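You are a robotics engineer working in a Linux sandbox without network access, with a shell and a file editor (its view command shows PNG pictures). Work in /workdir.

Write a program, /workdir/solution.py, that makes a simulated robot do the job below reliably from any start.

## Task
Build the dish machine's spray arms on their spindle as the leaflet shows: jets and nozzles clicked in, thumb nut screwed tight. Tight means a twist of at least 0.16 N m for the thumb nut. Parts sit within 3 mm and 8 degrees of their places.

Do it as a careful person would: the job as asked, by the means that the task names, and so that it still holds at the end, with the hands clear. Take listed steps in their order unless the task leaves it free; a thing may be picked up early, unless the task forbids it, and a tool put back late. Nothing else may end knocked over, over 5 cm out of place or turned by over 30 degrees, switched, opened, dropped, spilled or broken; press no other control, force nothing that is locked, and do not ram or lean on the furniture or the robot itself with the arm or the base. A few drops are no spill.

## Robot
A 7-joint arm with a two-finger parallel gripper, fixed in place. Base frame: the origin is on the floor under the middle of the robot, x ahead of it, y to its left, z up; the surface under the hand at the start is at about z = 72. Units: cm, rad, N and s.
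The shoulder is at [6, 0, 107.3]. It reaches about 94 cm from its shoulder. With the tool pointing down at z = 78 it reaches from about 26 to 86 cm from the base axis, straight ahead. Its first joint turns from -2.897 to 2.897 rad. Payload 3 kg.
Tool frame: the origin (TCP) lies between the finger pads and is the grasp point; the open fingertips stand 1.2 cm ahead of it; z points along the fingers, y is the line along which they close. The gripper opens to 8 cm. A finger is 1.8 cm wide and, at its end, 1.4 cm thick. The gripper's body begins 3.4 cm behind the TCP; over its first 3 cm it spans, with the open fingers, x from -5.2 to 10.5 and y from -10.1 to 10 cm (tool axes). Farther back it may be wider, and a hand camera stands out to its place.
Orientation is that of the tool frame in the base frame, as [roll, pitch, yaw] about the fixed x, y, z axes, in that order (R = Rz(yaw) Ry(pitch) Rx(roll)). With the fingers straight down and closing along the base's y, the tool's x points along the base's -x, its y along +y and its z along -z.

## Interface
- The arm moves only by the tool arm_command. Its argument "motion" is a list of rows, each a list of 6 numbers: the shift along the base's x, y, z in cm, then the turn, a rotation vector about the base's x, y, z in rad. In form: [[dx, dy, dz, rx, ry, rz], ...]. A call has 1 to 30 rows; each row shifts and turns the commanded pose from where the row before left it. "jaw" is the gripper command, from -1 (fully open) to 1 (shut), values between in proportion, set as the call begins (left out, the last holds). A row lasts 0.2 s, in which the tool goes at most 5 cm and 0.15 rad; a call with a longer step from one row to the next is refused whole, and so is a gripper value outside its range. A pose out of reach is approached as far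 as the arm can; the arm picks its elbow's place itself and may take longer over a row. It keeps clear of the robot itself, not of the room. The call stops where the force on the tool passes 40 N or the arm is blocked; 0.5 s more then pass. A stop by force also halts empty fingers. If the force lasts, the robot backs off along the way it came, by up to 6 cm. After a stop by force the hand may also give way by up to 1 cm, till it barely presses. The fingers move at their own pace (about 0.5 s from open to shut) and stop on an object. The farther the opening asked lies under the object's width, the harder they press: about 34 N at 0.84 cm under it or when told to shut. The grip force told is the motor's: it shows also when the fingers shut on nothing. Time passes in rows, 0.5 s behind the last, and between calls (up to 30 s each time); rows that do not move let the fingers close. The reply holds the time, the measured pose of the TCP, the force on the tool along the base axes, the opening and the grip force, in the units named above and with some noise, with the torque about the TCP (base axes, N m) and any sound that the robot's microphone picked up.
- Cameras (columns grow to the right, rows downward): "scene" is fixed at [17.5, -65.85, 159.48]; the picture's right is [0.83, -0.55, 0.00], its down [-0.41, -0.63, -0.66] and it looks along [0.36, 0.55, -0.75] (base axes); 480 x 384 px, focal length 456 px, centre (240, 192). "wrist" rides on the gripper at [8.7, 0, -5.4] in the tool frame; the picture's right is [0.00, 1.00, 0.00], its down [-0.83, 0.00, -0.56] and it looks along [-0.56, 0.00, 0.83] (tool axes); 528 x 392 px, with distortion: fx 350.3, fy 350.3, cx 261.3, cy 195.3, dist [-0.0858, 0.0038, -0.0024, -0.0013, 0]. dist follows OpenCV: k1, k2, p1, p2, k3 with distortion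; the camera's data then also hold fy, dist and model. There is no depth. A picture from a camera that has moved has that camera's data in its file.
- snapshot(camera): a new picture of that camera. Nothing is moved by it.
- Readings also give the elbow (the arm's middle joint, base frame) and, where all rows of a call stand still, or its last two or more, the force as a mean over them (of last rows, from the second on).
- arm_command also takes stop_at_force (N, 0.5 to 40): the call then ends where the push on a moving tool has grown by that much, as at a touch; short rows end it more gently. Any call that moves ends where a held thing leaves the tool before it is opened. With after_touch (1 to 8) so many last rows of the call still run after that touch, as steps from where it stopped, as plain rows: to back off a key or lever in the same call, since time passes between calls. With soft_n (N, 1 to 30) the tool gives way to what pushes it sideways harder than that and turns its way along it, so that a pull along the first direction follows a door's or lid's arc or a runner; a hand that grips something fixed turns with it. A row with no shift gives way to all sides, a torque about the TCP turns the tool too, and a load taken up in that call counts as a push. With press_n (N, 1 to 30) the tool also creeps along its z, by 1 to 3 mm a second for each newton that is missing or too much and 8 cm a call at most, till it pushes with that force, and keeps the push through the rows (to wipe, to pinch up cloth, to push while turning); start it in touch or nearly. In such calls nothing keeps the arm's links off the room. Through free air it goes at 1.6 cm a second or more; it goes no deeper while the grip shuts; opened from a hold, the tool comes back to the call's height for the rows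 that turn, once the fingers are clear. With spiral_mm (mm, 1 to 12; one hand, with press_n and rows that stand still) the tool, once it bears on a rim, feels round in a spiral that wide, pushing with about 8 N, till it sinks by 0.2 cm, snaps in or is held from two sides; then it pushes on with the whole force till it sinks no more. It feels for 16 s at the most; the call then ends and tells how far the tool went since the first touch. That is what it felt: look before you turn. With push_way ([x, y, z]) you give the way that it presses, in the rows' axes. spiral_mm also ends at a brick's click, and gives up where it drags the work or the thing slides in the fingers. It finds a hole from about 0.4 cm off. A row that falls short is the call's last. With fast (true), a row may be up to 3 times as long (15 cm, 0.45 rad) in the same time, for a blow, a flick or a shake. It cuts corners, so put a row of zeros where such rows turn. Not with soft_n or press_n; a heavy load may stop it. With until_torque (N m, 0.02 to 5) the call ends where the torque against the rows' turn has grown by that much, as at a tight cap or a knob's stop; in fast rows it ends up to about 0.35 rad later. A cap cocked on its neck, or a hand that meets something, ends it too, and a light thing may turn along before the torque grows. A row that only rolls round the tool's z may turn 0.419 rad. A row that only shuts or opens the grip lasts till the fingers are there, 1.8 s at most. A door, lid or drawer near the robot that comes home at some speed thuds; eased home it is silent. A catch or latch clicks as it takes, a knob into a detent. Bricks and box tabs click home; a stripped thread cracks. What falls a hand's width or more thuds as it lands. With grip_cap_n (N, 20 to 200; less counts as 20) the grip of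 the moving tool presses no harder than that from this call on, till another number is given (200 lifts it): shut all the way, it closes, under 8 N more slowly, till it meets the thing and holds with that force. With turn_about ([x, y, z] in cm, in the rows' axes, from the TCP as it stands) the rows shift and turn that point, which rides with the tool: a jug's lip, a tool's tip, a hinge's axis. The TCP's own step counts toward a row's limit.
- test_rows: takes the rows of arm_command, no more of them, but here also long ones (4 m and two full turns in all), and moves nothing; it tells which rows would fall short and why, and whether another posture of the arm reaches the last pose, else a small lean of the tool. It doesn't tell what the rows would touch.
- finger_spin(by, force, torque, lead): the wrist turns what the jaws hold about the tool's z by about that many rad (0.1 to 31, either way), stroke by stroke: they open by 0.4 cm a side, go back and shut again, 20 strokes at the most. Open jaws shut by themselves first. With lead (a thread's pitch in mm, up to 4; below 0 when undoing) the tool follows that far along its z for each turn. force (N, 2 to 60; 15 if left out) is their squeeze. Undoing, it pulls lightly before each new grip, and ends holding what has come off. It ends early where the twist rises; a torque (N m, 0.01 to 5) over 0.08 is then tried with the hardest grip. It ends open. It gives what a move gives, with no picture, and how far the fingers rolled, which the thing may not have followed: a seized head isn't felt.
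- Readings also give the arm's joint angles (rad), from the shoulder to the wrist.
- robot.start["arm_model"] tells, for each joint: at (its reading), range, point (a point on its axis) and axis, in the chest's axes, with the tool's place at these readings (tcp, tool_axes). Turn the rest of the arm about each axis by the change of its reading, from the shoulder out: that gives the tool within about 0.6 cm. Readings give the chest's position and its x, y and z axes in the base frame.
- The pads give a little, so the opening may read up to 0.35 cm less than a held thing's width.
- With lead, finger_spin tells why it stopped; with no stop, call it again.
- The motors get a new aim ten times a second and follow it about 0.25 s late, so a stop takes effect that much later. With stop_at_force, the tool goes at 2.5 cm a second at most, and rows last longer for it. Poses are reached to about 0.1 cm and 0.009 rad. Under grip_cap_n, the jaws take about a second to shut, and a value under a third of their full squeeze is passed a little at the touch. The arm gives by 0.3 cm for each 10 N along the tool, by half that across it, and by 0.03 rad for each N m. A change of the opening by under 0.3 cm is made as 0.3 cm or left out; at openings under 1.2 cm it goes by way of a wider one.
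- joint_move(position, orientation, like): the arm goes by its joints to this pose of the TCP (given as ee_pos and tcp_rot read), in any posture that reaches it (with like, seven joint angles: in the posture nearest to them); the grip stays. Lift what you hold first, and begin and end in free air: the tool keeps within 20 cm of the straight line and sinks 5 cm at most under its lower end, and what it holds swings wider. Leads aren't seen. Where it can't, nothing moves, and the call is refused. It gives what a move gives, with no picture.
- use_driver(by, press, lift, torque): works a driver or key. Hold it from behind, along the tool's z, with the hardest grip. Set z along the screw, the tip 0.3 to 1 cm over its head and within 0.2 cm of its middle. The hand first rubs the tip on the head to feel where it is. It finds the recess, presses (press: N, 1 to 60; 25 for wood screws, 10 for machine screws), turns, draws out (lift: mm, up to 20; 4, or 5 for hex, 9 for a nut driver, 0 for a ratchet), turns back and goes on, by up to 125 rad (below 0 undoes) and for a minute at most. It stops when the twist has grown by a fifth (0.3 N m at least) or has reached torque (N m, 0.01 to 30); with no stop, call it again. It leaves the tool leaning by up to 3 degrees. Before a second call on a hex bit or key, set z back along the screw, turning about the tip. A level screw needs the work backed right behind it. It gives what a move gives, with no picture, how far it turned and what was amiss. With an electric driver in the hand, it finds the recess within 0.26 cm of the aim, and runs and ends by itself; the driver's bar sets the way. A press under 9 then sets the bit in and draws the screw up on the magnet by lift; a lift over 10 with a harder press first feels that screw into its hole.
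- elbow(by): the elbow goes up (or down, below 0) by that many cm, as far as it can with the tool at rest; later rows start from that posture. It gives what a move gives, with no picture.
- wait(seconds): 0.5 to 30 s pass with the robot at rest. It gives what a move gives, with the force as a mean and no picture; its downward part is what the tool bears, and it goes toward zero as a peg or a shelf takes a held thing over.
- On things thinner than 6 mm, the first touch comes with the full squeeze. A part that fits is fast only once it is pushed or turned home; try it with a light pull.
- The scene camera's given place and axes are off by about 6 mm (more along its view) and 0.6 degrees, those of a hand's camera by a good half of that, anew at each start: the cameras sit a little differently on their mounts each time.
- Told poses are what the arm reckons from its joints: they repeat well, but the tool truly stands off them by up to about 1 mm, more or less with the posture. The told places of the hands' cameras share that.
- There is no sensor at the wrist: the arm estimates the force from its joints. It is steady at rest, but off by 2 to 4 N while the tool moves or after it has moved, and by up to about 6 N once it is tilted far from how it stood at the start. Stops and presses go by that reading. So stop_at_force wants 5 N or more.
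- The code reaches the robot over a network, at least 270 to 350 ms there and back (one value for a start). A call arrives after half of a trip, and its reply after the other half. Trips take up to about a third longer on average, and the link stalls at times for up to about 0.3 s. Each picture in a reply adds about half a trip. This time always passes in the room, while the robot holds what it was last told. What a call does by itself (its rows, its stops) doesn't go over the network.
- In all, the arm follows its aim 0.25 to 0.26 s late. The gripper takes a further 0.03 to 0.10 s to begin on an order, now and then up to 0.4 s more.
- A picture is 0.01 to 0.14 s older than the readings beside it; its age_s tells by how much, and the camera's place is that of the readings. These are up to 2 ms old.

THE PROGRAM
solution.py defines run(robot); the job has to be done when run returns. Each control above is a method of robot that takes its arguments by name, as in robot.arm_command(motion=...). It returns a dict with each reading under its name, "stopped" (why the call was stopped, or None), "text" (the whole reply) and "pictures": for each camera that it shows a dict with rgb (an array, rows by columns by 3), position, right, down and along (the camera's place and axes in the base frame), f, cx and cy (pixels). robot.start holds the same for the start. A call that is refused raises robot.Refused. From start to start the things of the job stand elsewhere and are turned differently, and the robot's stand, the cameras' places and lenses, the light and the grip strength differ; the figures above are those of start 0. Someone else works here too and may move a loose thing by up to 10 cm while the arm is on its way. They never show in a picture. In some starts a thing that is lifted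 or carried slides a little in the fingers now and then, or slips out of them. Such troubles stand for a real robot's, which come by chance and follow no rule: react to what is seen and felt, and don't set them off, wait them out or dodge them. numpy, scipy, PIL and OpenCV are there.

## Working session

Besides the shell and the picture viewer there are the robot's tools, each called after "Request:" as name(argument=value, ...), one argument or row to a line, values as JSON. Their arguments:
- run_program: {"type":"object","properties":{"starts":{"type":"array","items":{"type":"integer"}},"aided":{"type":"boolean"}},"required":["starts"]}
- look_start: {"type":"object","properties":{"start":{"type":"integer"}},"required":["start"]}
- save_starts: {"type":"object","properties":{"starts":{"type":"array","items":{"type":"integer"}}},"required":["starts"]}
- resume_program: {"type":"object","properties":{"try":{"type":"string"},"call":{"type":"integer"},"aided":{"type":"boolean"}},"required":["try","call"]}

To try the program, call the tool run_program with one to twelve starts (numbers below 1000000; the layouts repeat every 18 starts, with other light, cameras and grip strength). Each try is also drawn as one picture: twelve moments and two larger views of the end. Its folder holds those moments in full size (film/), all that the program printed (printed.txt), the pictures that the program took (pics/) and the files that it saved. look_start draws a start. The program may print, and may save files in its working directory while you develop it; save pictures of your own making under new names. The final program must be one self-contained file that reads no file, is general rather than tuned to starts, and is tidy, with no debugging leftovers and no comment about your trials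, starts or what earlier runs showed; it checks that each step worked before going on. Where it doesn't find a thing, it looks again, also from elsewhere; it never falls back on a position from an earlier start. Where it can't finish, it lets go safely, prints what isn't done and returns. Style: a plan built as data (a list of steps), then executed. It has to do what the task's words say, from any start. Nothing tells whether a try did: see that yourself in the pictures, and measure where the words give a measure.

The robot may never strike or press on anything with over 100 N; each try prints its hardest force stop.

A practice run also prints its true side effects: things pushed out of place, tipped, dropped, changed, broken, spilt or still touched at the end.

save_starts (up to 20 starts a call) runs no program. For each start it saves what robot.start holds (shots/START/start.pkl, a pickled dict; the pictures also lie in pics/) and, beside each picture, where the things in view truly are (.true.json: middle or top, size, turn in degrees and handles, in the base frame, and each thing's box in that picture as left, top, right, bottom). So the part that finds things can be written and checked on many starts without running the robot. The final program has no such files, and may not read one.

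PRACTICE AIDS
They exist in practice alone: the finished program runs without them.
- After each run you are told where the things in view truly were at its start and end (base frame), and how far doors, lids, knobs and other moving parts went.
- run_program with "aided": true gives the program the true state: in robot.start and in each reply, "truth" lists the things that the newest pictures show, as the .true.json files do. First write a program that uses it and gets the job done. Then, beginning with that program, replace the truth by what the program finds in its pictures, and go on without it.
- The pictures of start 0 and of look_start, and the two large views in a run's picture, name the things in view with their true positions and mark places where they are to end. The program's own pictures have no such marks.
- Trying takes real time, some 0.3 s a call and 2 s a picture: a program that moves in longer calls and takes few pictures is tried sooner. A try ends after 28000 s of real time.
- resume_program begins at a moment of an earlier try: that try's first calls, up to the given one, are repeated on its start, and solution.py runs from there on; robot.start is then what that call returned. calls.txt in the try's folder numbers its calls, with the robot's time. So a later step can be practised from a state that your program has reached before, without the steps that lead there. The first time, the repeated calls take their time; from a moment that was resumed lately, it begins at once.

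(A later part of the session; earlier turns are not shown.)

Request:
run_program(
  starts=[473,474,475,476,477,478,479,480,481,482,483,484],
)

```text
start 473: the program ran to its end; ended at 1572 s after 686 calls; force stops 0; side effects: none; picture: runs/075_start473/film.png
truly, at the start (base frame, cm): arm bearing middle [50.4, -0.5, 72.5], turned -12.0 degrees; wash arm middle [77.2, 9.6, 73.2], turned 81.0 degrees; arm spacer middle [51.0, 5.0, 73.1], turned 178.0 degrees; rinse arm middle [72.0, -43.1, 73.0], turned -93.0 degrees; thrust washer middle [64.2, -48.6, 74.8], turned -94.0 degrees; red jet middle [45.6, 20.0, 73.0], turned -139.0 degrees; blue jet middle [71.6, -8.4, 73.3], turned 141.0 degrees; blue jet middle [76.8, -19.9, 73.0], turned -133.0 degrees; red jet middle [56.9, 25.9, 73.0], turned -21.0 degrees; rinse nozzle middle [77.2, -27.0, 72.7], turned 19.0 degrees; rinse nozzle middle [52.5, -33.1, 72.7], turned 134.0 degrees; rinse nozzle middle [78.3, -47.2, 72.7], turned -179.0 degrees; rinse nozzle middle [69.7, -24.2, 72.7], turned -157.0 degrees; thumb nut middle [65.5, -35.0, 74.7], turned 33.0 degrees; jet rack middle [62.1, 6.7, 73.2], turned -77.0 degrees
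truly, at the end (base frame, cm): wash arm middle [66.6, -16.0, 77.7], turned 89.0 degrees; arm spacer middle [66.5, -16.0, 80.0], turned -147.0 degrees; rinse arm middle [66.5, -16.0, 82.1], turned -2.0 degrees; thrust washer middle [66.5, -16.0, 83.3], turned -63.0 degrees; red jet middle [66.8, -3.5, 78.6], turned 69.0 degrees; blue jet middle [66.4, -22.5, 78.6], turned 141.0 degrees; blue jet middle [66.7, -9.5, 78.6], turned -171.0 degrees; red jet middle [66.3, -28.5, 78.6], turned -90.0 degrees; rinse nozzle middle [77.5, -16.4, 82.9], turned -48.0 degrees; rinse nozzle middle [61.0, -15.8, 82.9], turned -98.0 degrees; rinse nozzle middle [55.5, -15.6, 82.9], turned 166.0 degrees; rinse nozzle middle [72.0, -16.2, 82.9], turned -62.0 degrees; thumb nut middle [66.5, -16.0, 84.4], turned 57.0 degrees; jet rack middle [62.1, 6.7, 73.2], turned -77.0 degrees; spray arm leaflet middle [94.0, -18.6, 85.3], turned -88.0 degrees; nozzle rack middle [61.7, -44.5, 73.3], turned -94.0 degrees
Hitch: the fingers did not close on the red jet as they should
Hitch: the blue jet is not where it was
The spray arms are built.

start 474: the program ran to its end; ended at 1596 s after 679 calls; force stops 0; side effects: none; picture: runs/075_start474/film.png
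truly, at the start (base frame, cm): arm bearing middle [38.0, 48.4, 72.5], turned 70.0 degrees; wash arm middle [43.6, 69.4, 73.2], turned 135.0 degrees; arm spacer middle [42.0, 53.6, 73.4], turned 44.0 degrees; rinse arm middle [82.3, 39.5, 73.0], turned -44.0 degrees; thrust washer middle [77.3, 27.4, 74.8], turned -58.0 degrees; red jet middle [58.1, 63.4, 73.0], turned 80.0 degrees; blue jet middle [28.1, 50.0, 73.0], turned -51.0 degrees; blue jet middle [65.9, 45.8, 73.0], turned 119.0 degrees; red jet middle [53.9, 56.1, 73.0], turned -73.0 degrees; rinse nozzle middle [61.4, 19.2, 72.7], turned 25.0 degrees; rinse nozzle middle [57.6, 23.3, 72.7], turned 41.0 degrees; rinse nozzle middle [54.6, 26.4, 72.7], turned -159.0 degrees; rinse nozzle middle [71.2, 10.6, 72.7], turned 57.0 degrees; thumb nut middle [63.2, 40.9, 72.8], turned -89.0 degrees; jet rack middle [33.6, 61.9, 73.2], turned -45.0 degrees
truly, at the end (base frame, cm): wash arm middle [54.8, 46.4, 77.7], turned 136.0 degrees; arm spacer middle [54.8, 46.4, 80.0], turned -29.0 degrees; rinse arm middle [54.8, 46.3, 82.1], turned -134.0 degrees; thrust washer middle [54.8, 46.3, 83.3], turned -44.0 degrees; red jet middle [45.8, 55.0, 78.6], turned 109.0 degrees; blue jet middle [50.1, 50.9, 78.6], turned -135.0 degrees; blue jet middle [59.5, 41.9, 78.6], turned -158.0 degrees; red jet middle [63.8, 37.7, 78.6], turned 148.0 degrees; rinse nozzle middle [47.2, 38.4, 82.9], turned -132.0 degrees; rinse nozzle middle [58.7, 50.3, 82.8], turned 134.0 degrees; rinse nozzle middle [62.5, 54.3, 82.9], turned 100.0 degrees; rinse nozzle middle [51.0, 42.4, 82.9], turned 137.0 degrees; thumb nut middle [54.8, 46.3, 84.4], turned -22.0 degrees; jet rack middle [33.6, 61.9, 73.2], turned -45.0 degrees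; nozzle rack middle [72.8, 29.3, 73.3], turned -58.0 degrees; spray arm leaflet middle [76.1, 66.0, 85.3], turned -44.0 degrees
Hitch: the arm did not get through: stopped in row 30: the held thing left the tool; the commanded pose is now the measured one
The spray arms are built.

start 475: the program ran to its end; ended at 1439 s after 601 calls; force stops 0; side effects: none; picture: runs/075_start475/film.png
truly, at the start (base frame, cm): arm bearing middle [73.6, -39.5, 72.5], turned -56.0 degrees; wash arm middle [65.3, -36.8, 73.2], turned -135.0 degrees; arm spacer middle [39.9, -44.4, 73.1], turned -114.0 degrees; rinse arm middle [29.5, -74.6, 73.0], turned -137.0 degrees; thrust washer middle [20.6, -72.0, 74.8], turned -137.0 degrees; red jet middle [50.2, -53.7, 73.0], turned 90.0 degrees; blue jet middle [37.6, -36.3, 73.0], turned 66.0 degrees; blue jet middle [32.7, -38.7, 73.0], turned -130.0 degrees; red jet middle [56.6, -18.1, 73.0], turned -69.0 degrees; rinse nozzle middle [21.7, -48.9, 72.7], turned 32.0 degrees; rinse nozzle middle [32.3, -51.7, 72.7], turned 39.0 degrees; rinse nozzle middle [15.7, -54.7, 72.7], turned 142.0 degrees; rinse nozzle middle [8.4, -62.3, 72.7], turned 47.0 degrees; thumb nut middle [35.1, -59.6, 72.8], turned -121.0 degrees
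truly, at the end (base frame, cm): wash arm middle [42.8, -51.3, 77.7], turned 45.0 degrees; arm spacer middle [42.8, -51.3, 80.0], turned -57.0 degrees; rinse arm middle [42.7, -51.3, 82.1], turned -47.0 degrees; thrust washer middle [42.7, -51.2, 83.3], turned -114.0 degrees; red jet middle [51.7, -42.5, 78.6], turned 58.0 degrees; blue jet middle [38.2, -55.9, 78.6], turned 142.0 degrees; blue jet middle [47.4, -46.7, 78.6], turned 103.0 degrees; red jet middle [34.0, -60.1, 78.6], turned -135.0 degrees; rinse nozzle middle [39.0, -47.3, 82.9], turned -148.0 degrees; rinse nozzle middle [46.5, -55.3, 82.9], turned -158.0 degrees; rinse nozzle middle [50.2, -59.3, 82.9], turned -89.0 degrees; rinse nozzle middle [35.2, -43.3, 82.9], turned 132.0 degrees; thumb nut middle [42.8, -51.3, 84.4], turned -98.0 degrees; jet rack middle [58.3, -30.1, 73.2], turned -135.0 degrees; spray arm leaflet middle [65.5, -67.2, 85.3], turned -136.0 degrees; nozzle rack middle [21.6, -67.2, 73.3], turned -137.0 degrees
Hitch: the arm did not get through: stopped in row 14: the held thing left the tool; the commanded pose is now the measured one
Hitch: the fingers did not close on the nut as they should
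The spray arms are built.

start 476: the program ran to its end; ended at 1515 s after 682 calls; force stops 0; side effects: none; picture: runs/075_start476/film.png
truly, at the start (base frame, cm): arm bearing middle [49.8, 19.1, 72.5], turned 116.0 degrees; wash arm middle [62.7, 5.8, 73.2], turned -170.0 degrees; arm spacer middle [71.7, 15.9, 73.1], turned -65.0 degrees; rinse arm middle [44.5, -27.8, 73.0], turned 64.0 degrees; thrust washer middle [65.3, -31.0, 74.8], turned -90.0 degrees; red jet middle [51.4, 36.7, 73.0], turned 42.0 degrees; blue jet middle [64.4, 38.8, 73.0], turned 125.0 degrees; blue jet middle [76.4, 20.6, 73.0], turned 175.0 degrees; red jet middle [54.1, -2.5, 73.0], turned 149.0 degrees; rinse nozzle middle [54.8, -7.7, 72.7], turned -125.0 degrees; rinse nozzle middle [70.7, -14.3, 72.7], turned 0.0 degrees; rinse nozzle middle [78.0, -21.4, 72.7], turned -86.0 degrees; rinse nozzle middle [72.7, -33.6, 72.7], turned 71.0 degrees; thumb nut middle [68.4, -39.9, 72.8], turned -30.0 degrees
truly, at the end (base frame, cm): wash arm middle [66.5, -1.0, 77.7], turned 91.0 degrees; arm spacer middle [66.4, -1.0, 80.0], turned -114.0 degrees; rinse arm middle [66.5, -1.1, 82.1], turned -179.0 degrees; thrust washer middle [66.5, -1.0, 83.3], turned -52.0 degrees; red jet middle [66.8, -13.5, 78.6], turned -147.0 degrees; blue jet middle [66.3, 5.5, 78.6], turned -178.0 degrees; blue jet middle [66.6, -7.5, 78.6], turned -179.0 degrees; red jet middle [66.1, 11.5, 78.6], turned 64.0 degrees; rinse nozzle middle [72.0, -1.0, 82.9], turned 78.0 degrees; rinse nozzle middle [55.5, -1.2, 82.9], turned 163.0 degrees; rinse nozzle middle [77.5, -0.9, 82.9], turned 12.0 degrees; rinse nozzle middle [61.0, -1.1, 82.9], turned 90.0 degrees;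 thumb nut middle [66.5, -1.0, 84.4], turned 6.0 degrees; spray arm leaflet middle [91.4, -9.9, 85.3], turned -87.0 degrees; jet rack middle [62.5, 25.0, 73.2], turned -90.0 degrees; nozzle rack middle [62.5, -27.1, 73.3], turned -90.0 degrees
Hitch: the red jet missed its socket
Hitch: the socket for the red jet is out of reach
Hitch: the nozzle did not click in
The spray arms are built.

start 477: the program ran to its end; ended at 1627 s after 737 calls; force stops 1, the hardest at 40 N; side effects: none; picture: runs/075_start477/film.png
truly, at the start (base frame, cm): arm bearing middle [44.3, 64.9, 72.5], turned -53.0 degrees; wash arm middle [44.7, 75.9, 73.2], turned 135.0 degrees; arm spacer middle [36.3, 58.9, 75.0], turned -33.0 degrees; rinse arm middle [75.3, 42.8, 73.0], turned 150.0 degrees; thrust washer middle [71.6, 27.8, 74.8], turned -45.0 degrees; red jet middle [14.0, 67.4, 73.0], turned 145.0 degrees; blue jet middle [46.7, 57.2, 73.0], turned 118.0 degrees; blue jet middle [41.9, 54.2, 73.0], turned -8.0 degrees; red jet middle [23.2, 55.3, 73.0], turned -92.0 degrees; rinse nozzle middle [74.9, 31.6, 72.7], turned -170.0 degrees; rinse nozzle middle [59.8, 21.8, 72.7], turned -156.0 degrees; rinse nozzle middle [81.2, 25.2, 72.7], turned 10.0 degrees; rinse nozzle middle [60.0, 39.6, 72.7], turned 32.0 degrees; thumb nut middle [68.4, 17.7, 73.4], turned -8.0 degrees
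truly, at the end (base frame, cm): wash arm middle [51.3, 49.9, 77.7], turned 136.0 degrees; arm spacer middle [51.3, 49.9, 80.0], turned -90.0 degrees; rinse arm middle [51.3, 49.9, 82.1], turned -133.0 degrees; thrust washer middle [51.3, 49.9, 83.3], turned -23.0 degrees; red jet middle [42.3, 58.6, 78.6], turned 134.0 degrees; blue jet middle [46.6, 54.4, 78.6], turned -142.0 degrees; blue jet middle [56.0, 45.4, 78.6], turned -156.0 degrees; red jet middle [60.3, 41.2, 78.6], turned -134.0 degrees; rinse nozzle middle [55.0, 53.9, 82.9], turned 57.0 degrees; rinse nozzle middle [58.8, 57.9, 82.9], turned 104.0 degrees; rinse nozzle middle [43.7, 41.9, 82.9], turned -122.0 degrees; rinse nozzle middle [47.5, 45.9, 82.9], turned 176.0 degrees; thumb nut middle [51.3, 49.9, 84.4], turned 143.0 degrees; nozzle rack middle [66.8, 28.7, 73.3], turned -45.0 degrees; spray arm leaflet middle [70.4, 71.6, 85.3], turned -47.0 degrees; jet rack middle [31.7, 66.9, 73.2], turned -27.0 degrees
Hitch: the nozzle has fallen out of its socket
The spray arms are built.

start 478: the program ran to its end; ended at 1433 s after 644 calls; force stops 0; side effects: wa jet2 on the floor; picture: runs/075_start478/film.png
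truly, at the start (base frame, cm): arm bearing middle [47.4, 74.9, 72.5], turned -6.0 degrees; wash arm middle [19.1, 62.9, 73.2], turned 45.0 degrees; arm spacer middle [23.1, 56.3, 73.1], turned 13.0 degrees; rinse arm middle [56.0, 35.7, 73.0], turned -179.0 degrees; thrust washer middle [78.7, 20.7, 74.8], turned -45.0 degrees; red jet middle [40.5, 40.1, 73.0], turned -55.0 degrees; blue jet middle [43.9, 65.3, 73.0], turned 14.0 degrees; blue jet middle [51.4, 62.6, 73.0], turned -40.0 degrees; red jet middle [55.9, 55.7, 73.0], turned -113.0 degrees; rinse nozzle middle [79.8, 31.5, 72.7], turned -38.0 degrees; rinse nozzle middle [84.8, 32.3, 72.7], turned 14.0 degrees; rinse nozzle middle [67.5, 43.5, 72.7], turned -103.0 degrees; rinse nozzle middle [76.0, 7.7, 72.7], turned -133.0 degrees; thumb nut middle [73.7, 31.2, 73.4], turned -117.0 degrees
truly, at the end (base frame, cm): wash arm middle [58.4, 42.8, 77.7], turned 6.0 degrees; arm spacer middle [23.1, 56.3, 73.1], turned 13.0 degrees; rinse arm middle [60.1, 0.1, 73.0], turned 153.0 degrees; thrust washer middle [78.7, 20.7, 74.8], turned -45.0 degrees; red jet middle [70.8, 44.1, 78.6], turned -57.0 degrees; blue jet middle [64.9, 43.5, 78.6], turned -77.0 degrees; red jet middle [46.0, 41.5, 78.6], turned -172.0 degrees; rinse nozzle middle [46.4, 15.7, 72.7], turned 120.0 degrees; rinse nozzle middle [66.2, 10.0, 72.8], turned 90.0 degrees; rinse nozzle middle [76.0, 7.7, 72.7], turned -133.0 degrees; thumb nut middle [34.1, 31.4, 73.7], turned -30.0 degrees; spray arm leaflet middle [77.1, 58.5, 85.3], turned -46.0 degrees; nozzle rack middle [73.9, 21.6, 73.3], turned -45.0 degrees; jet rack middle [37.1, 58.3, 73.2], turned -45.0 degrees
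Hitch: the arm did not get through: stopped in row 3: the held thing left the tool; the commanded pose is now the measured one
Hitch: the nut is not where it was
Hitch: the nut is not where it was
Hitch: the arm did not get through: stopped in row 7: the held thing left the tool; the commanded pose is now the measured one
Hitch: not found: blue jet
Hitch: not found: blue jet
Hitch: not found: blue jet
Hitch: not found: blue jet
Hitch: not found: blue jet
Hitch: not found: blue jet
Hitch: not found: blue jet
Not done: second blue jet in an inner socket; spacer on the spindle; rinse arm on the spindle; first nozzle in the rinse arm; second nozzle in the rinse arm; third nozzle in the rinse arm; fourth nozzle in the rinse arm; arms crossed; washer on the spindle; thumb nut screwed tight; arms still crossed

start 479: the program ran to its end; ended at 1733 s after 792 calls; force stops 0; side effects: none; picture: runs/075_start479/film.png
truly, at the start (base frame, cm): arm bearing middle [85.6, -2.3, 72.5], turned 83.0 degrees; wash arm middle [82.9, 28.6, 73.2], turned -110.0 degrees; arm spacer middle [67.7, 8.8, 75.0], turned -5.0 degrees; rinse arm middle [84.6, -28.6, 73.0], turned -67.0 degrees; thrust washer middle [67.0, -33.9, 74.8], turned -101.0 degrees; red jet middle [90.4, 1.0, 73.0], turned 86.0 degrees; blue jet middle [61.4, 35.4, 73.0], turned 43.0 degrees; blue jet middle [71.9, 32.0, 73.0], turned -27.0 degrees; red jet middle [59.3, 3.5, 73.0], turned -142.0 degrees; rinse nozzle middle [73.5, 4.6, 72.7], turned 148.0 degrees; rinse nozzle middle [69.6, -12.7, 72.7], turned 104.0 degrees; rinse nozzle middle [61.7, -8.7, 72.7], turned -26.0 degrees; rinse nozzle middle [69.7, -38.8, 72.7], turned 86.0 degrees; thumb nut middle [80.9, -25.4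, 73.2], turned 6.0 degrees; jet rack middle [64.3, 17.3, 73.2], turned -88.0 degrees
truly, at the end (base frame, cm): wash arm middle [76.5, -6.1, 77.7], turned -1.0 degrees; arm spacer middle [76.5, -6.0, 80.0], turned 66.0 degrees; rinse arm middle [76.6, -6.0, 82.1], turned 91.0 degrees; thrust washer middle [76.5, -6.0, 83.3], turned -87.0 degrees; red jet middle [64.0, -5.9, 78.6], turned -176.0 degrees; blue jet middle [83.0, -6.2, 78.6], turned -84.0 degrees; blue jet middle [70.0, -6.0, 78.6], turned -98.0 degrees; red jet middle [89.0, -6.3, 78.6], turned -91.0 degrees; rinse nozzle middle [76.4, 5.0, 82.9], turned -174.0 degrees; rinse nozzle middle [76.5, -0.5, 82.9], turned 178.0 degrees; rinse nozzle middle [76.6, -11.5, 82.9], turned -178.0 degrees; rinse nozzle middle [76.8, -17.0, 83.0], turned -54.0 degrees; thumb nut middle [76.5, -6.0, 84.4], turned 21.0 degrees; nozzle rack middle [65.0, -29.5, 73.3], turned -101.0 degrees; spray arm leaflet middle [105.4, 1.9, 85.3], turned -94.0 degrees; jet rack middle [64.3, 17.3, 73.2], turned -88.0 degrees
Hitch: the wash arm is not where it was
Hitch: the nozzle did not click in
Hitch: the nozzle did not click in
The spray arms are built.

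start 480: the program ran to its end; ended at 1997 s after 881 calls; force stops 0; side effects: none; picture: runs/075_start480/film.png
truly, at the start (base frame, cm): arm bearing middle [57.3, 42.1, 74.4], turned -72.0 degrees; wash arm middle [75.8, 35.2, 73.2], turned 92.0 degrees; arm spacer middle [59.8, 15.3, 73.1], turned 14.0 degrees; rinse arm middle [75.4, -7.6, 73.0], turned -84.0 degrees; thrust washer middle [62.1, -17.0, 74.8], turned -87.0 degrees; red jet middle [44.6, 26.8, 73.0], turned -112.0 degrees; blue jet middle [54.7, 53.2, 73.0], turned 132.0 degrees; blue jet middle [69.8, 52.1, 73.0], turned 76.0 degrees; red jet middle [39.9, 33.1, 73.0], turned 25.0 degrees; rinse nozzle middle [54.7, 0.3, 72.7], turned -126.0 degrees; rinse nozzle middle [82.3, 10.9, 72.7], turned -131.0 degrees; rinse nozzle middle [54.6, -27.0, 72.7], turned 13.0 degrees; rinse nozzle middle [71.2, 10.0, 72.7], turned -111.0 degrees; thumb nut middle [51.8, -17.5, 72.8], turned -29.0 degrees; nozzle rack middle [59.1, -13.1, 73.3], turned -87.0 degrees
truly, at the end (base frame, cm): wash arm middle [66.5, 13.9, 77.7], turned 90.0 degrees; arm spacer middle [66.5, 13.9, 80.0], turned -24.0 degrees; rinse arm middle [66.5, 14.1, 82.1], turned 179.0 degrees; thrust washer middle [66.4, 14.0, 83.3], turned -66.0 degrees; red jet middle [66.4, 26.4, 78.6], turned 95.0 degrees; blue jet middle [66.5, 7.4, 78.6], turned -171.0 degrees; blue jet middle [66.5, 20.4, 78.6], turned -180.0 degrees; red jet middle [66.6, 1.4, 78.6], turned -157.0 degrees; rinse nozzle middle [72.0, 14.0, 82.8], turned -98.0 degrees; rinse nozzle middle [55.5, 14.3, 82.9], turned -127.0 degrees; rinse nozzle middle [61.0, 14.2, 82.9], turned -148.0 degrees; rinse nozzle middle [77.5,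 13.9, 82.9], turned -88.0 degrees; thumb nut middle [66.5, 14.0, 84.4], turned 16.0 degrees; spray arm leaflet middle [96.7, 16.4, 85.3], turned -90.0 degrees; nozzle rack middle [59.1, -13.1, 73.3], turned -87.0 degrees; jet rack middle [61.1, 35.9, 73.2], turned -86.0 degrees
Hitch: the arm did not get through: stopped in row 12: the held thing left the tool; the commanded pose is now the measured one
Hitch: the nozzle has fallen out of its socket
The spray arms are built.

start 481: the program ran to its end; ended at 1392 s after 627 calls; force stops 0; side effects: none; picture: runs/075_start481/film.png
truly, at the start (base frame, cm): arm bearing middle [40.3, 43.0, 72.5], turned 28.0 degrees; wash arm middle [36.9, 78.5, 73.2], turned 120.0 degrees; arm spacer middle [56.2, 43.8, 73.1], turned -166.0 degrees; rinse arm middle [72.2, 43.6, 73.0], turned 131.0 degrees; thrust washer middle [71.6, 27.8, 74.8], turned -45.0 degrees; red jet middle [24.8, 57.3, 73.0], turned -64.0 degrees; blue jet middle [11.7, 59.3, 73.0], turned -167.0 degrees; blue jet middle [50.6, 31.6, 73.0], turned 7.0 degrees; red jet middle [53.7, 60.2, 73.0], turned 15.0 degrees; rinse nozzle middle [57.2, 54.7, 72.7], turned -120.0 degrees; rinse nozzle middle [43.8, 36.2, 72.7], turned 54.0 degrees; rinse nozzle middle [50.6, 38.9, 72.7], turned -132.0 degrees; rinse nozzle middle [60.5, 24.1, 72.7], turned 156.0 degrees; thumb nut middle [60.8, 58.0, 72.8], turned 17.0 degrees; jet rack middle [30.1, 65.4, 73.2], turned -45.0 degrees
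truly, at the end (base frame, cm): wash arm middle [51.2, 49.8, 77.7], turned -167.0 degrees; arm spacer middle [51.3, 49.8, 80.0], turned -157.0 degrees; rinse arm middle [51.2, 49.9, 82.1], turned -75.0 degrees; thrust washer middle [71.6, 27.8, 74.8], turned -45.0 degrees; red jet middle [39.1, 46.9, 78.6], turned -142.0 degrees; blue jet middle [57.6, 51.3, 78.6], turned -70.0 degrees; blue jet middle [44.9, 48.3, 78.6], turned -84.0 degrees; red jet middle [63.4, 52.6, 78.7], turned -111.0 degrees; rinse nozzle middle [48.4, 60.5, 82.9], turned 122.0 degrees; rinse nozzle middle [52.7, 44.6, 82.9], turned -165.0 degrees; rinse nozzle middle [56.1, 34.1, 72.8], turned -143.0 degrees; rinse nozzle middle [54.1, 39.2, 82.9], turned -89.0 degrees; thumb nut middle [5.9, 68.7, 72.8], turned 62.0 degrees; nozzle rack middle [66.8, 28.6, 73.3], turned -45.0 degrees
Hitch: the fingers did not close on the nozzle as they should
Hitch: the arm did not get through: stopped in row 4: the held thing left the tool; the commanded pose is now the measured one
Hitch: the arm did not get through: stopped in row 5: the held thing left the tool; the commanded pose is now the measured one
Hitch: the arm did not get through: stopped in row 18: the held thing left the tool; the commanded pose is now the measured one
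Hitch: there is no clear way for the hand
Hitch: there is no clear way for the hand
Hitch: there is no clear way for the hand
Hitch: there is no clear way for the hand
Hitch: there is no clear way for the hand
Hitch: there is no clear way for the hand
Hitch: there is no clear way for the hand
Not done: fourth nozzle in the rinse arm; arms crossed; washer on the spindle; thumb nut screwed tight; arms still crossed

start 482: the program ran to its end; ended at 1560 s after 687 calls; force stops 0; side effects: none; picture: runs/075_start482/film.png
truly, at the start (base frame, cm): arm bearing middle [48.5, 14.0, 72.5], turned 1.0 degrees; wash arm middle [72.7, 19.4, 73.2], turned -84.0 degrees; arm spacer middle [55.3, 2.8, 73.1], turned 157.0 degrees; rinse arm middle [64.6, -28.9, 73.0], turned -84.0 degrees; thrust washer middle [52.9, -37.1, 74.8], turned -91.0 degrees; red jet middle [43.3, 11.0, 73.0], turned -171.0 degrees; blue jet middle [65.0, 4.5, 73.0], turned -69.0 degrees; blue jet middle [45.7, 26.1, 73.0], turned -24.0 degrees; red jet middle [51.5, -10.7, 73.0], turned 162.0 degrees; rinse nozzle middle [77.1, -20.2, 72.7], turned -142.0 degrees; rinse nozzle middle [73.2, -19.9, 72.7], turned 42.0 degrees; rinse nozzle middle [58.9, -46.4, 72.7], turned -164.0 degrees; rinse nozzle middle [49.7, -16.3, 72.7], turned 136.0 degrees; thumb nut middle [71.9, -4.0, 72.8], turned -162.0 degrees; nozzle rack middle [50.1, -33.1, 73.3], turned -91.0 degrees
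truly, at the end (base frame, cm): wash arm middle [61.5, -5.9, 77.7], turned -90.0 degrees; arm spacer middle [61.5, -6.0, 80.0], turned -154.0 degrees; rinse arm middle [61.5, -6.0, 82.1], turned -1.0 degrees; thrust washer middle [61.5, -6.0, 83.3], turned -68.0 degrees; red jet middle [61.4, -18.4, 78.6], turned -16.0 degrees; blue jet middle [61.4, -12.4, 78.6], turned 5.0 degrees; blue jet middle [61.5, 0.6, 78.6], turned 180.0 degrees; red jet middle [61.6, 6.6, 78.6], turned -27.0 degrees; rinse nozzle middle [66.9, -6.0, 82.9], turned -39.0 degrees; rinse nozzle middle [50.5, -5.9, 82.9], turned 152.0 degrees; rinse nozzle middle [72.5, -6.1, 82.9], turned -45.0 degrees; rinse nozzle middle [56.0, -5.9, 82.9], turned -96.0 degrees; thumb nut middle [61.5, -6.0, 84.4], turned -160.0 degrees; jet rack middle [57.5, 20.0, 73.2], turned -90.0 degrees; spray arm leaflet middle [90.6, -13.9, 85.3], turned -91.0 degrees; nozzle rack middle [50.1, -33.1, 73.3], turned -91.0 degrees
Hitch: the arm did not get through: stopped in row 5: the held thing left the tool; the commanded pose is now the measured one
Hitch: not found: red jet
Hitch: the nozzle is not where it was
The spray arms are built.

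start 483: the program ran to its end; ended at 1506 s after 673 calls; force stops 0; side effects: none; picture: runs/075_start483/film.png
truly, at the start (base frame, cm): arm bearing middle [46.3, 8.1, 73.5], turned -125.0 degrees; wash arm middle [70.4, 23.5, 73.2], turned -103.0 degrees; arm spacer middle [80.5, 26.0, 73.1], turned -60.0 degrees; rinse arm middle [78.8, -19.5, 73.0], turned 90.0 degrees; thrust washer middle [66.4, -35.0, 74.8], turned -87.0 degrees; red jet middle [58.2, 33.3, 73.0], turned -153.0 degrees; blue jet middle [78.8, 1.4, 73.0], turned -135.0 degrees; blue jet middle [49.2, -2.7, 73.0], turned -149.0 degrees; red jet middle [61.5, 1.9, 73.0], turned 85.0 degrees; rinse nozzle middle [62.2, -17.7, 72.7], turned -80.0 degrees; rinse nozzle middle [53.7, -28.3, 72.7], turned 93.0 degrees; rinse nozzle middle [67.0, -13.2, 72.7], turned 142.0 degrees; rinse nozzle middle [65.9, -45.3, 72.7], turned -19.0 degrees; thumb nut middle [73.9, -39.3, 72.8], turned -28.0 degrees
truly, at the end (base frame, cm): wash arm middle [66.6, -6.0, 77.7], turned -91.0 degrees; arm spacer middle [66.5, -6.0, 80.0], turned -92.0 degrees; rinse arm middle [66.4, -6.0, 82.1], turned 179.0 degrees; thrust washer middle [66.5, -6.0, 83.3], turned -63.0 degrees; red jet middle [66.3, -18.5, 78.6], turned -88.0 degrees; blue jet middle [66.4, -12.5, 78.6], turned 177.0 degrees; blue jet middle [66.7, 0.5, 78.6], turned 171.0 degrees; red jet middle [66.9, 6.5, 78.6], turned 97.0 degrees; rinse nozzle middle [77.4, -6.1, 82.9], turned -63.0 degrees; rinse nozzle middle [60.9, -5.9, 82.9], turned -83.0 degrees; rinse nozzle middle [71.9, -6.0, 82.9], turned -64.0 degrees; rinse nozzle middle [55.4, -5.8, 82.9], turned 162.0 degrees; thumb nut middle [66.5,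 -6.0, 84.4], turned -8.0 degrees; jet rack middle [52.9, 11.7, 73.2], turned -88.0 degrees; nozzle rack middle [63.4, -31.1, 73.3], turned -87.0 degrees; spray arm leaflet middle [95.6, -3.7, 85.3], turned -87.0 degrees
Hitch: the red jet is not where it was
Hitch: the arm did not get through: stopped in row 4: the held thing left the tool; the commanded pose is now the measured one
Hitch: the bearing caught on the spindle
Hitch: the bearing caught on the spindle
Hitch: the arm did not get through: stopped in row 22: the held thing left the tool; the commanded pose is now the measured one
The spray arms are built.

start 484: the program ran to its end; ended at 1901 s after 830 calls; force stops 0; side effects: none; picture: runs/075_start484/film.png
truly, at the start (base frame, cm): arm bearing middle [69.6, -9.7, 72.8], turned -160.0 degrees; wash arm middle [82.2, 13.0, 73.2], turned 78.0 degrees; arm spacer middle [65.9, -4.9, 73.1], turned 101.0 degrees; rinse arm middle [81.2, -45.2, 73.0], turned -117.0 degrees; thrust washer middle [68.6, -49.1, 74.8], turned -89.0 degrees; red jet middle [61.9, -11.0, 73.0], turned -22.0 degrees; blue jet middle [84.8, -14.2, 73.0], turned -123.0 degrees; blue jet middle [73.5, 25.3, 73.0], turned -167.0 degrees; red jet middle [77.9, -8.6, 73.0], turned -96.0 degrees; rinse nozzle middle [55.8, -34.9, 72.7], turned -74.0 degrees; rinse nozzle middle [85.5, -21.3, 72.7], turned 54.0 degrees; rinse nozzle middle [81.6, -25.0, 72.7], turned 134.0 degrees; rinse nozzle middle [73.6, -20.0, 73.3], turned 34.0 degrees; thumb nut middle [75.3, -30.6, 72.8], turned -3.0 degrees
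truly, at the end (base frame, cm): wash arm middle [71.6, -16.0, 77.7], turned 90.0 degrees; arm spacer middle [71.5, -16.0, 80.0], turned 155.0 degrees; rinse arm middle [71.5, -16.0, 82.1], turned 178.0 degrees; thrust washer middle [71.6, -16.0, 83.3], turned -32.0 degrees; red jet middle [71.5, -28.5, 78.6], turned -57.0 degrees; blue jet middle [71.5, -22.5, 78.6], turned -123.0 degrees; blue jet middle [71.6, -9.5, 78.6], turned 180.0 degrees; red jet middle [71.6, -3.5, 78.6], turned 143.0 degrees; rinse nozzle middle [66.0, -15.8, 82.9], turned -94.0 degrees; rinse nozzle middle [77.0, -16.2, 82.9], turned 37.0 degrees; rinse nozzle middle [60.4, -15.6, 82.9], turned 173.0 degrees; rinse nozzle middle [82.4, -16.4, 82.9], turned -73.0 degrees; thumb nut middle [71.5, -16.0, 84.4], turned 98.0 degrees; jet rack middle [67.5, 10.0, 73.2], turned -90.0 degrees; spray arm leaflet middle [102.3, -17.3, 85.3], turned -90.0 degrees; nozzle rack middle [65.7, -45.1, 73.3], turned -89.0 degrees
Hitch: the red jet is not where it was
Hitch: the arm did not get through: stopped in row 6: the held thing left the tool; the commanded pose is now the measured one
Hitch: the arm did not get through: stopped in row 7: the held thing left the tool; the commanded pose is now the measured one
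Hitch: the arm did not get through: stopped in row 3: the held thing left the tool; the commanded pose is now the measured one
Hitch: the wash arm has slipped out of the fingers
Hitch: the arm did not get through: stopped in row 17: the held thing left the tool; the commanded pose is now the measured one
Hitch: joint_move was refused: it found no way there; nothing moved
Hitch: joint_move was refused: it found no way there; nothing moved
Hitch: the arm did not get through: stopped in row 7: the held thing left the tool; the commanded pose is now the measured one
The spray arms are built.
```

```bash
cd /workdir; cmp solution.py final_075.py && echo same; ls runs/075_start481; tail -42 runs/075_start481/calls.txt | cut -c1-260; ls runs/075_start481/pics | tail -5
```

```text
same
calls.txt
film
film.png
pics
printed.txt
solution.py
586 1264.3 s arm_command
587 1264.7 s snapshot
588 1269.8 s arm_command
589 1270.1 s snapshot
590 1278.9 s arm_command
591 1286.0 s arm_command
592 1289.5 s arm_command
593 1291.0 s arm_command
594 1291.4 s snapshot
595 1296.5 s arm_command
596 1297.5 s arm_command
597 1299.3 s joint_move
598 1306.6 s arm_command
599 1307.0 s snapshot
600 1312.0 s arm_command
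601 1313.1 s arm_command
602 1314.8 s joint_move
603 1321.8 s arm_command
604 1322.2 s snapshot
605 1327.3 s arm_command
606 1328.3 s arm_command
607 1330.0 s joint_move
608 1337.1 s arm_command
609 1337.5 s snapshot
610 1342.5 s arm_command
611 1343.7 s arm_command
612 1345.4 s joint_move
613 1352.5 s arm_command
614 1352.9 s snapshot
615 1358.0 s arm_command
616 1359.1 s arm_command
617 1360.8 s joint_move
618 1368.3 s arm_command
619 1368.7 s snapshot
620 1373.8 s arm_command
621 1374.9 s arm_command
622 1376.6 s joint_move
623 1384.1 s arm_command
624 1384.5 s snapshot
625 1389.2 s arm_command
626 1390.4 s arm_command
627 1392.0 s joint_move
669_wrist.png
675_wrist.json
675_wrist.png
680_wrist.json
680_wrist.png
```

```bash
cd /workdir; cat src/d_arm.py
```

```text
# --------------------------------------------------------------------- arm

class Hitch(Exception):
    """Something did not go as planned; the step can be tried again."""


# The forearm as balls, given by how far they lie back from the wrist and to its side.
FOREARM = np.array([(back, side * min(8, 12 - 0.5 * back)) for back in range(0, 24, 3) for side in (0, 0.5, 1)]
                   + [(back, 0) for back in range(24, 40, 3)])


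class Chain:
    """The arm's joints, for many postures at once."""

    def __init__(self, start):
        model, chest = start["arm_model"], np.array(start["chest position"])
        self.rest, (self.low, self.high) = np.array(model["at"]), np.array(model["range"]).T
        self.pivots, self.axes = np.array(model["point"]) + chest, unit(model["axis"])
        left, _, right = np.linalg.svd(np.array(model["tool_axes"]).T)
        self.tool = pose(model["tcp"] + chest, left @ right)
        self.cross = np.array([np.cross(np.eye(3), axis) for axis in self.axes])

    def forward(self, joints):
        """The tool's poses, and the pivots and axes of the joints."""
        T = np.tile(np.eye(4), (len(joints), 1, 1))
        pivots, axes = [], []
        turns = (joints - self.rest).T[..., None, None]
        for turn, pivot, axis, cross in zip(turns, self.pivots, self.axes, self.cross):
            pivots.append(T[:, :3, :3] @ pivot + T[:, :3, 3])
            axes.append(T[:, :3, :3] @ axis)
            T[:, :3, :3] = T[:, :3, :3] @ (np.eye(3) + np.sin(turn) * cross + (1 - np.cos(turn)) * cross @ cross)
            T[:, :3, 3] = pivots[-1] - T[:, :3, :3] @ pivot
        return T @ self.tool, np.stack(pivots, 1), np.stack(axes, 1)

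    def forearms(self, joints):
        """For each posture, points along the forearm and along the beam that stands out at its side."""
        _, pivots, axes = self.forward(joints)
        back = axes[:, 4] * np.sign(((pivots[:, 3] - pivots[:, 5]) * axes[:, 4]).sum(1, keepdims=True))
        return pivots[:, None, 5] + FOREARM @ np.stack([back, axes[:, 5]], 1)

    def approach(self, goals, joints, rounds, margin=0.0, upright=0.0):
        """Moves the joints towards the goals by the least turns; gives them and what is left to go."""
        low, high = self.low + margin, self.high - margin
        for count in range(rounds + 1):
            tools, pivots, axes = self.forward(joints)
            error = np.c_[(goals[:, :3, 3] - tools[:, :3, 3]) / 40,
                          Rotation.from_matrix(goals[:, :3, :3] @ tools[:, :3, :3].transpose(0, 2, 1)).as_rotvec()]
            if count == rounds:
                return joints, norm(error, axis=1)
            slopes = np.concatenate([np.cross(axes, tools[:, None, :3, 3] - pivots) / 40, axes], 2)
            wish = -joints * np.eye(7)[2] * upright * (count < rounds - 8)
            error -= np.einsum("nij,ni->nj", slopes, wish)
            free = np.ones(joints.shape)
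            for _ in range(2):
                some = slopes * free[..., None]
                pull = np.linalg.solve(some.transpose(0, 2, 1) @ some + 1e-3 * np.eye(6), error[..., None])
                step = (some @ pull)[..., 0] + wish
                free[((joints <= low) & (step < 0)) | ((joints >= high) & (step > 0))] = 0
            joints = np.clip(joints + step * np.minimum(1, 0.35 / (abs(step).max(1, keepdims=True) + 1e-9)), low, high)

    def postures(self, goals, present):
        """The best posture for each pose, and its strain: 0 is easy, infinite is out of reach."""
        goals = np.asarray(goals)
        wrists = goals[:, :3, 3] - 21 * goals[:, :3, 2]
        base = np.arctan2(wrists[:, 1], wrists[:, 0])
        heading = np.arctan2(-goals[:, 0, 1], goals[:, 1, 1])
        seeds = [np.tile(present, (len(goals), 1))]
        for swing, lap in ((0, 0), (0, 1), (1.9, 0), (-1.9, 0)):
            roll = wrap(base - heading - 0.75 * swing + 0.8) - 0.8
            roll = roll - lap * np.sign(roll + 0.8) * 2 * math.pi
            seeds.append(np.column_stack(np.broadcast_arrays(base, 0.5, 0, 1.8, swing, 1.0, roll)))
        seeds = np.clip(np.concatenate(seeds), self.low, self.high)
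        joints, error = self.approach(np.tile(goals, (5, 1, 1)), seeds, 32, margin=0.12, upright=0.3)
        room = np.minimum(joints - self.low, self.high - joints)
        strain = (ramp(room, 0.5, 0.1).sum(1) + 2 * ramp(joints[:, 3], 1.1, 0.6) + 2 * ramp(abs(joints[:, 2]), 0.2, 1.4)
                  + ramp(joints[:, 5], 0.5, 0.1))
        strain = np.where((error < 0.004) & (joints[:, 3] > 0.6) & (abs(joints[:, 2]) < 1.3), strain, np.inf)
        effort = strain + 0.15 * norm(joints - present, axis=1)
        best = effort.reshape(5, -1).argmin(0) * len(goals) + np.arange(len(goals))
        return joints[best], strain[best]


# The gripper's body, the camera and the last links, as boxes in the tool frame or the camera's.
BODY = np.array([((-2.1, -10.2, -6.4), (2.1, 10.2, -3.4)), ((-3.2, -10.2, -10.6), (3.2, 10.2, -6.4)),
                 ((-5.2, -1.8, -8.2), (-2, 1.8, -4.2)), ((2, -1.5, -10), (8.5, 1.5, -6.8)),
                 ((-4.6, -9, -16), (4.6, 4.6, -10.6)), ((-5.2, -5.2, -29), (5.2, 5.2, -16))])
CAMERA_BODY = np.array([((-1.5, -1.4, -2.7), (1.5, 1.4, 0.1))])
BODY_CORNERS = np.vstack([*corners_of(BODY), apply(MOUNT, corners_of(CAMERA_BODY)[0])])


def box_distance(points, boxes):
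    if not len(points):
        return 99.0
    outside = np.maximum(boxes[:, None, 0] - points, points - boxes[:, None, 1])
    worst = outside.max(-1)
    return worst.min() if worst.min() < 0 else norm(np.maximum(outside, 0), axis=-1).min()


class Obstacles:
    """Everything that the hand must keep clear of: things as points, the table and the walls as planes."""

    PEGS = np.array([(x, y, 2.55) for x in (-4, 4) for y in (-2.8, 2.8)])
    BRIM = RACK.high * [(x, y, 1) for s in np.linspace(-1, 1, 100) for x, y in ((s, 1), (s, -1), (1, s), (-1, s))]
    RIB = np.array([(x, y, -0.02) for x in (-0.4, 0.4) for y in np.arange(-2.4, 2.5, 0.4)])

    def __init__(self, things, ends, without=()):
        clouds = [np.zeros((1, 3))] + [apply(thing.at, thing.shape.skin) for thing in things if thing not in without]
        for rack in (thing for thing in things if thing.kind == "rack"):
            clouds += [apply(rack.at, self.PEGS), apply(rack.at, self.BRIM)]
            clouds += [apply(pose(thing.middle - 0.2 * Z, rack.at[:3, :3]), self.RIB) for thing in things
                       if thing.kind == "washer" and norm(thing.middle - rack.middle) < 9 and not thing.fitted]
        clouds += [apply(thing.at, BOLTS.skin) for thing in things if thing.kind == "spindle"]
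        self.points = np.concatenate(clouds)
        self.tree = cKDTree(self.points)
        self.board = self.points[self.points[:, 2] > TABLE + 3][::4]
        back = [inv(thing.at @ pose(17 * X))[0] for thing in things if thing.kind == "leaflet"]
        self.ends, self.planes = ends, np.vstack([ends, *back, (0, 0, -1, TABLE)])

    def _room(self, points):
        return -(points @ self.planes[:, :3].T + self.planes[:, 3]).max()

    def away_from_ends(self, tool, room):
        """A pose, shifted along the table if it has less than this room from one of its ends."""
        lack = self.ends @ tool[:, 3] + room
        return shifted(tool, -max(lack.max(), 0) * self.ends[lack.argmax(), :3])

    def fingers(self, tool, gap, with_table=True):
        boxes = finger_boxes(gap) + np.outer((0, 1), 0.05 * Z)
        near = self.points[self.tree.query_ball_point(tool[:3, 3], gap / 2 + 6.5)]
        room = box_distance(apply(inv(tool), near), boxes)
        return min(room, self._room(apply(tool, np.vstack(corners_of(boxes))))) if with_table else room

    def body(self, tool):
        corners = apply(tool, BODY_CORNERS)
        near = self.points[((self.points > corners.min(0) - 2) & (self.points < corners.max(0) + 2)).all(1)]
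        local = apply(inv(tool), near)
        return min(box_distance(local, BODY), box_distance(apply(inv(MOUNT), local), CAMERA_BODY), self._room(corners))

    def forearm(self, spine):
        return min(norm(self.board - spine[:, None], axis=2).min(initial=99), self._room(spine)) - 5.6

    def load(self, shape, T):
        points = apply(T, shape.skin[::2])
        return min(self.tree.query(points, distance_upper_bound=5)[0].min() - 0.3, self._room(points))

    def hand(self, tool, gap, held=None):
        """The least room round the hand and what it holds, given as (shape, pose in the tool)."""
        room = min(self.fingers(tool, gap), self.body(tool))
        return min(room, self.load(held[0], tool @ held[1])) if held else room


YIELD, STIFFNESS = 0.15, 28.0
# How far the hand may swing out while the arm changes its posture.
SWING = 35.0


def steps_between(a, b, stride=4.0, swing=0.13):
    shift, turn = b[:3, 3] - a[:3, 3], turn_between(a, b)
    count = max(1, math.ceil(max(norm(shift) / stride, norm(turn) / swing)))
    return [nudged(a, np.r_[shift, turn] * k / count) for k in range(1, count + 1)]


def raised(tool, height, slant):
    """The tool lifted to a height, on a way that slants by that much towards where the arm reaches easily."""
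    out = norm(tool[:2, 3])
    aside = slant * (np.clip(out, 48, 70) - out) / 15
    return shifted(tool, (height - tool[2, 3]) * (Z + aside * tool[:3, 3] * (1, 1, 0) / out))


class Hand:
    """Moves the tool. Rows add up on the commanded pose, so that pose is kept here as aim."""

    def __init__(self, robot):
        self.robot, self.reply = robot, robot.start
        self.chain, self.eye = Chain(robot.start), Eye()
        self.aim, self.opening = self.measured, OPEN
        self.snapped, self.idle = False, 0.0

    @property
    def measured(self):
        return pose(self.reply["ee_pos"], Rotation.from_euler("xyz", self.reply["tcp_rot"]).as_matrix())

    @property
    def joints(self):
        return np.array(self.reply["joint angles"])

    @property
    def gap(self):
        return self.reply["finger_gap"]

    @property
    def push(self):
        """How hard the tool bears down, reckoned from the reading that was last taken as idle."""
        return self.reply["contact_force"][2] - self.idle

    def call(self, control, **arguments):
        try:
            self.reply = getattr(self.robot, control)(**arguments)
        except self.robot.Refused as refusal:
            raise Hitch(f"{control} was refused: {refusal}")
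        self.snapped |= any(line.startswith("heard") and "snap" in line for line in self.reply["text"].splitlines())
        return self.reply

    def rows(self, poses):
        return [np.r_[b[:3, 3] - a[:3, 3], turn_between(a, b)].tolist() for a, b in zip([self.aim] + poses, poses)]

    def follow(self, poses, **options):
        """Runs through the poses, one to a row; False if it was stopped on the way."""
        for first in range(0, len(poses), 30):
            batch = poses[first:first + 30]
            reply = self.call("arm_command", motion=self.rows(batch), **options)
            if reply["stopped"] or "out of reach" in reply["text"]:
                self.aim = self.measured
                return False
            self.aim = batch[-1]
        return True

    def glide(self, poses):
        """A move through free air, which ends at rest."""
        if not self.follow(poses + poses[-1:] * 2):
            raise Hitch(f"the arm did not get through: {self.reply['stopped'] or 'out of reach'}")
        off = np.r_[self.aim[:3, 3] - self.measured[:3, 3], turn_between(self.measured, self.aim)]
        if norm(off[:3]) > 0.25 or norm(off[3:]) > 0.016:
            goal, self.aim = self.aim, self.measured
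            self.follow(steps_between(self.aim, goal) + [goal] * 2)

    def line(self, goal, stride=4.0):
        self.glide(steps_between(self.aim, goal, stride))

    def creep(self, goal):
        """A short move that also makes up for how far the tool stands off its aim."""
        self.aim = self.measured
        self.line(goal, 0.5)

    def rise(self, by, stride=2.0):
        self.line(shifted(self.aim, Z * by), stride)

    def feel(self, goal, force, stride=0.3):
        """Goes straight for the goal; False if the push grew by that force before it."""
        return self.follow(steps_between(self.aim, goal, stride) + [goal], stop_at_force=force)

    def tare(self):
        self.idle = self.reply["contact_force"][2]

    def bear_down(self, force):
        """Goes down or up step by step till it pushes with this force; after a snap it goes no deeper.

        Under the load the arm yields outwards, so the aim slants inwards.
        """
        slant = -YIELD * unit(self.aim[:3, 3] * (1, 1, 0)) - Z
        for _ in range(10):
            missing = force - self.push
            if abs(missing) < 2 or (missing > 0 and self.snapped):
                break
            if not self.follow([shifted(self.aim, slant * np.clip(missing / STIFFNESS, -0.5, 0.35))] * 2):
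                break

    def open(self, width):
        width = float(np.clip(width, 0, OPEN))
        if width != self.opening:
            self.opening = width
            self.call("arm_command", motion=[[0.0] * 6], jaw=1 - 2 * width / OPEN)

    def turn_nut(self, by, torque, lead):
        """Turns what stands between the fingers stroke by stroke; gives why that ended early, if it did."""
        stopped = self.call("finger_spin", by=by, force=15, torque=torque, lead=lead)["stopped"] or ""
        self.aim, self.opening = self.measured, self.gap
        return stopped

    def look(self):
        picture = self.robot.snapshot(camera="wrist")["pictures"]["wrist"]
        return View(picture, OPEN if self.opening == OPEN else self.gap, self.eye)

    def route(self, goal, posture, obstacles, held):
        """A way to the goal that goes up, across and down, no higher than it has to; None if there is none."""
        start = self.aim
        low = max(start[2, 3], goal[2, 3])
        arches = ((0, 0), (3, 0), (6, 0), (9, 0), (13, 0), (18, 0), (13, 15), (25, 15))
        for slant, (height, detour) in itertools.product((0, 1), arches):
            if height and low + height > TABLE + 40:
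                continue
            up, over = [raised(end, low + height, slant) for end in (start, goal)]
            across = self._crossing(up, over, posture, detour)
            way = (steps_between(start, up) + [up] if up[2, 3] > start[2, 3] + 0.01 else []) + across
            way += [over] + steps_between(over, goal) if over[2, 3] > goal[2, 3] + 0.01 else []
            if obstacles is None or self._passes(way, obstacles, held):
                return way
        return None

    def _crossing(self, a, b, posture, detour):
        """Straight from a to b, turning as the joints would on their own shortest way."""
        shares = np.linspace(0, 1, 40)[:, None]
        first = self.chain.approach(a[None], self.joints[None], 10)[0]
        last = self.chain.approach(b[None], posture[None], 10)[0]
        poses = self.chain.forward(first + shares * (last - first))[0]
        slip_a, slip_b = turn_between(poses[0], a), turn_between(poses[-1], b)
        inward = -unit((a + b)[:3, 3] * (1, 1, 0)) * detour
        way, previous = [], a
        for T, (share,) in zip(poses, shares):
            T = pose(a[:3, 3] + share * (b - a)[:3, 3] + inward * math.sin(math.pi * share),
                     spin((1 - share) * slip_a + share * slip_b) @ T[:3, :3])
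            if share == 1 or norm((T - previous)[:3, 3]) > 2.8 or norm(turn_between(previous, T)) > 0.09:
                way += steps_between(previous, T, 4.8, 0.145)
                previous = T
        return way

    def _passes(self, way, obstacles, held):
        """Whether the joints can follow a way, with room that may be scant only near its ends."""
        joints, previous, gap = self.joints[None], self.aim, max(self.gap, 1.0)
        ends = [(end, min(obstacles.hand(end, gap, held), 0.6) - 0.15) for end in (self.aim, way[-1])]
        for T in way:
            for between in steps_between(previous, T, 2.5, 0.1):
                wanted = min(room + 0.15 * norm((between - end)[:2, 3]) + norm(turn_between(end, between))
                             for end, room in ends)
                if obstacles.hand(between, gap, held) < min(wanted, 1.2):
                    return False
            joints, error = self.chain.approach(T[None], joints, 5, margin=0.02)
            stretched = joints[0, 3] < min(0.55, self.joints[3] - 0.02)
            if error[0] > 0.02 or stretched or obstacles.forearm(self.chain.forearms(joints)[0]) < 0.5:
                return False
            previous = T
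        return True

    def reaches(self, goal):
        return self.chain.postures([goal], self.joints)[1][0] < np.inf

    def travel(self, goal, obstacles, held=None):
        """Goes to a pose by a clear way, and lifts the elbow there if it has sunk."""
        (posture,), (strain,) = self.chain.postures([goal], self.joints)
        if strain == np.inf or (obstacles and obstacles.hand(goal, max(self.gap, 1.0), held) < -0.2):
            raise Hitch("the hand has no room or no reach where it is to go")
        way = self.route(goal, posture, obstacles, held)
        if way is None:
            self.unwind(goal, posture, obstacles)
            way = self.route(goal, posture, obstacles, held)
        if way is None:
            raise Hitch("there is no clear way for the hand")
        self.glide(way)
        sunk = self.chain.forward(posture[None])[1][0, 3, 2] - self.reply["elbow"][2]
        if sunk > 2:
            self.call("elbow", by=float(sunk))
            self.creep(goal)

    def unwind(self, goal, posture, obstacles):
        """Goes high over the table and there, by the joints, into a posture like the one wanted at the goal."""
        self.follow(steps_between(self.aim, shifted(self.aim, Z * max(0, TABLE + 36 - self.aim[2, 3]))))
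        if self.measured[2, 3] < TABLE + 24:
            raise Hitch("the hand does not get high enough to change the arm's posture")
        self.follow(steps_between(self.aim, obstacles.away_from_ends(self.aim, SWING)))
        outward = unit(obstacles.away_from_ends(goal, SWING)[:3, 3] * (1, 1, 0))
        stations = np.array([pose(reach * outward + Z * (TABLE + 36), goal[:3, :3]) for reach in (56, 62, 50, 68, 44)])
        joints, error = self.chain.approach(stations, np.tile(posture, (len(stations), 1)), 30, 0.1, 0.3)
        best = (error > 0.004).argmin()
        self.call("joint_move", position=stations[best, :3, 3].tolist(), like=joints[best].tolist(),
                  orientation=Rotation.from_matrix(goal[:3, :3]).as_euler("xyz").tolist())
        self.aim = self.measured
```

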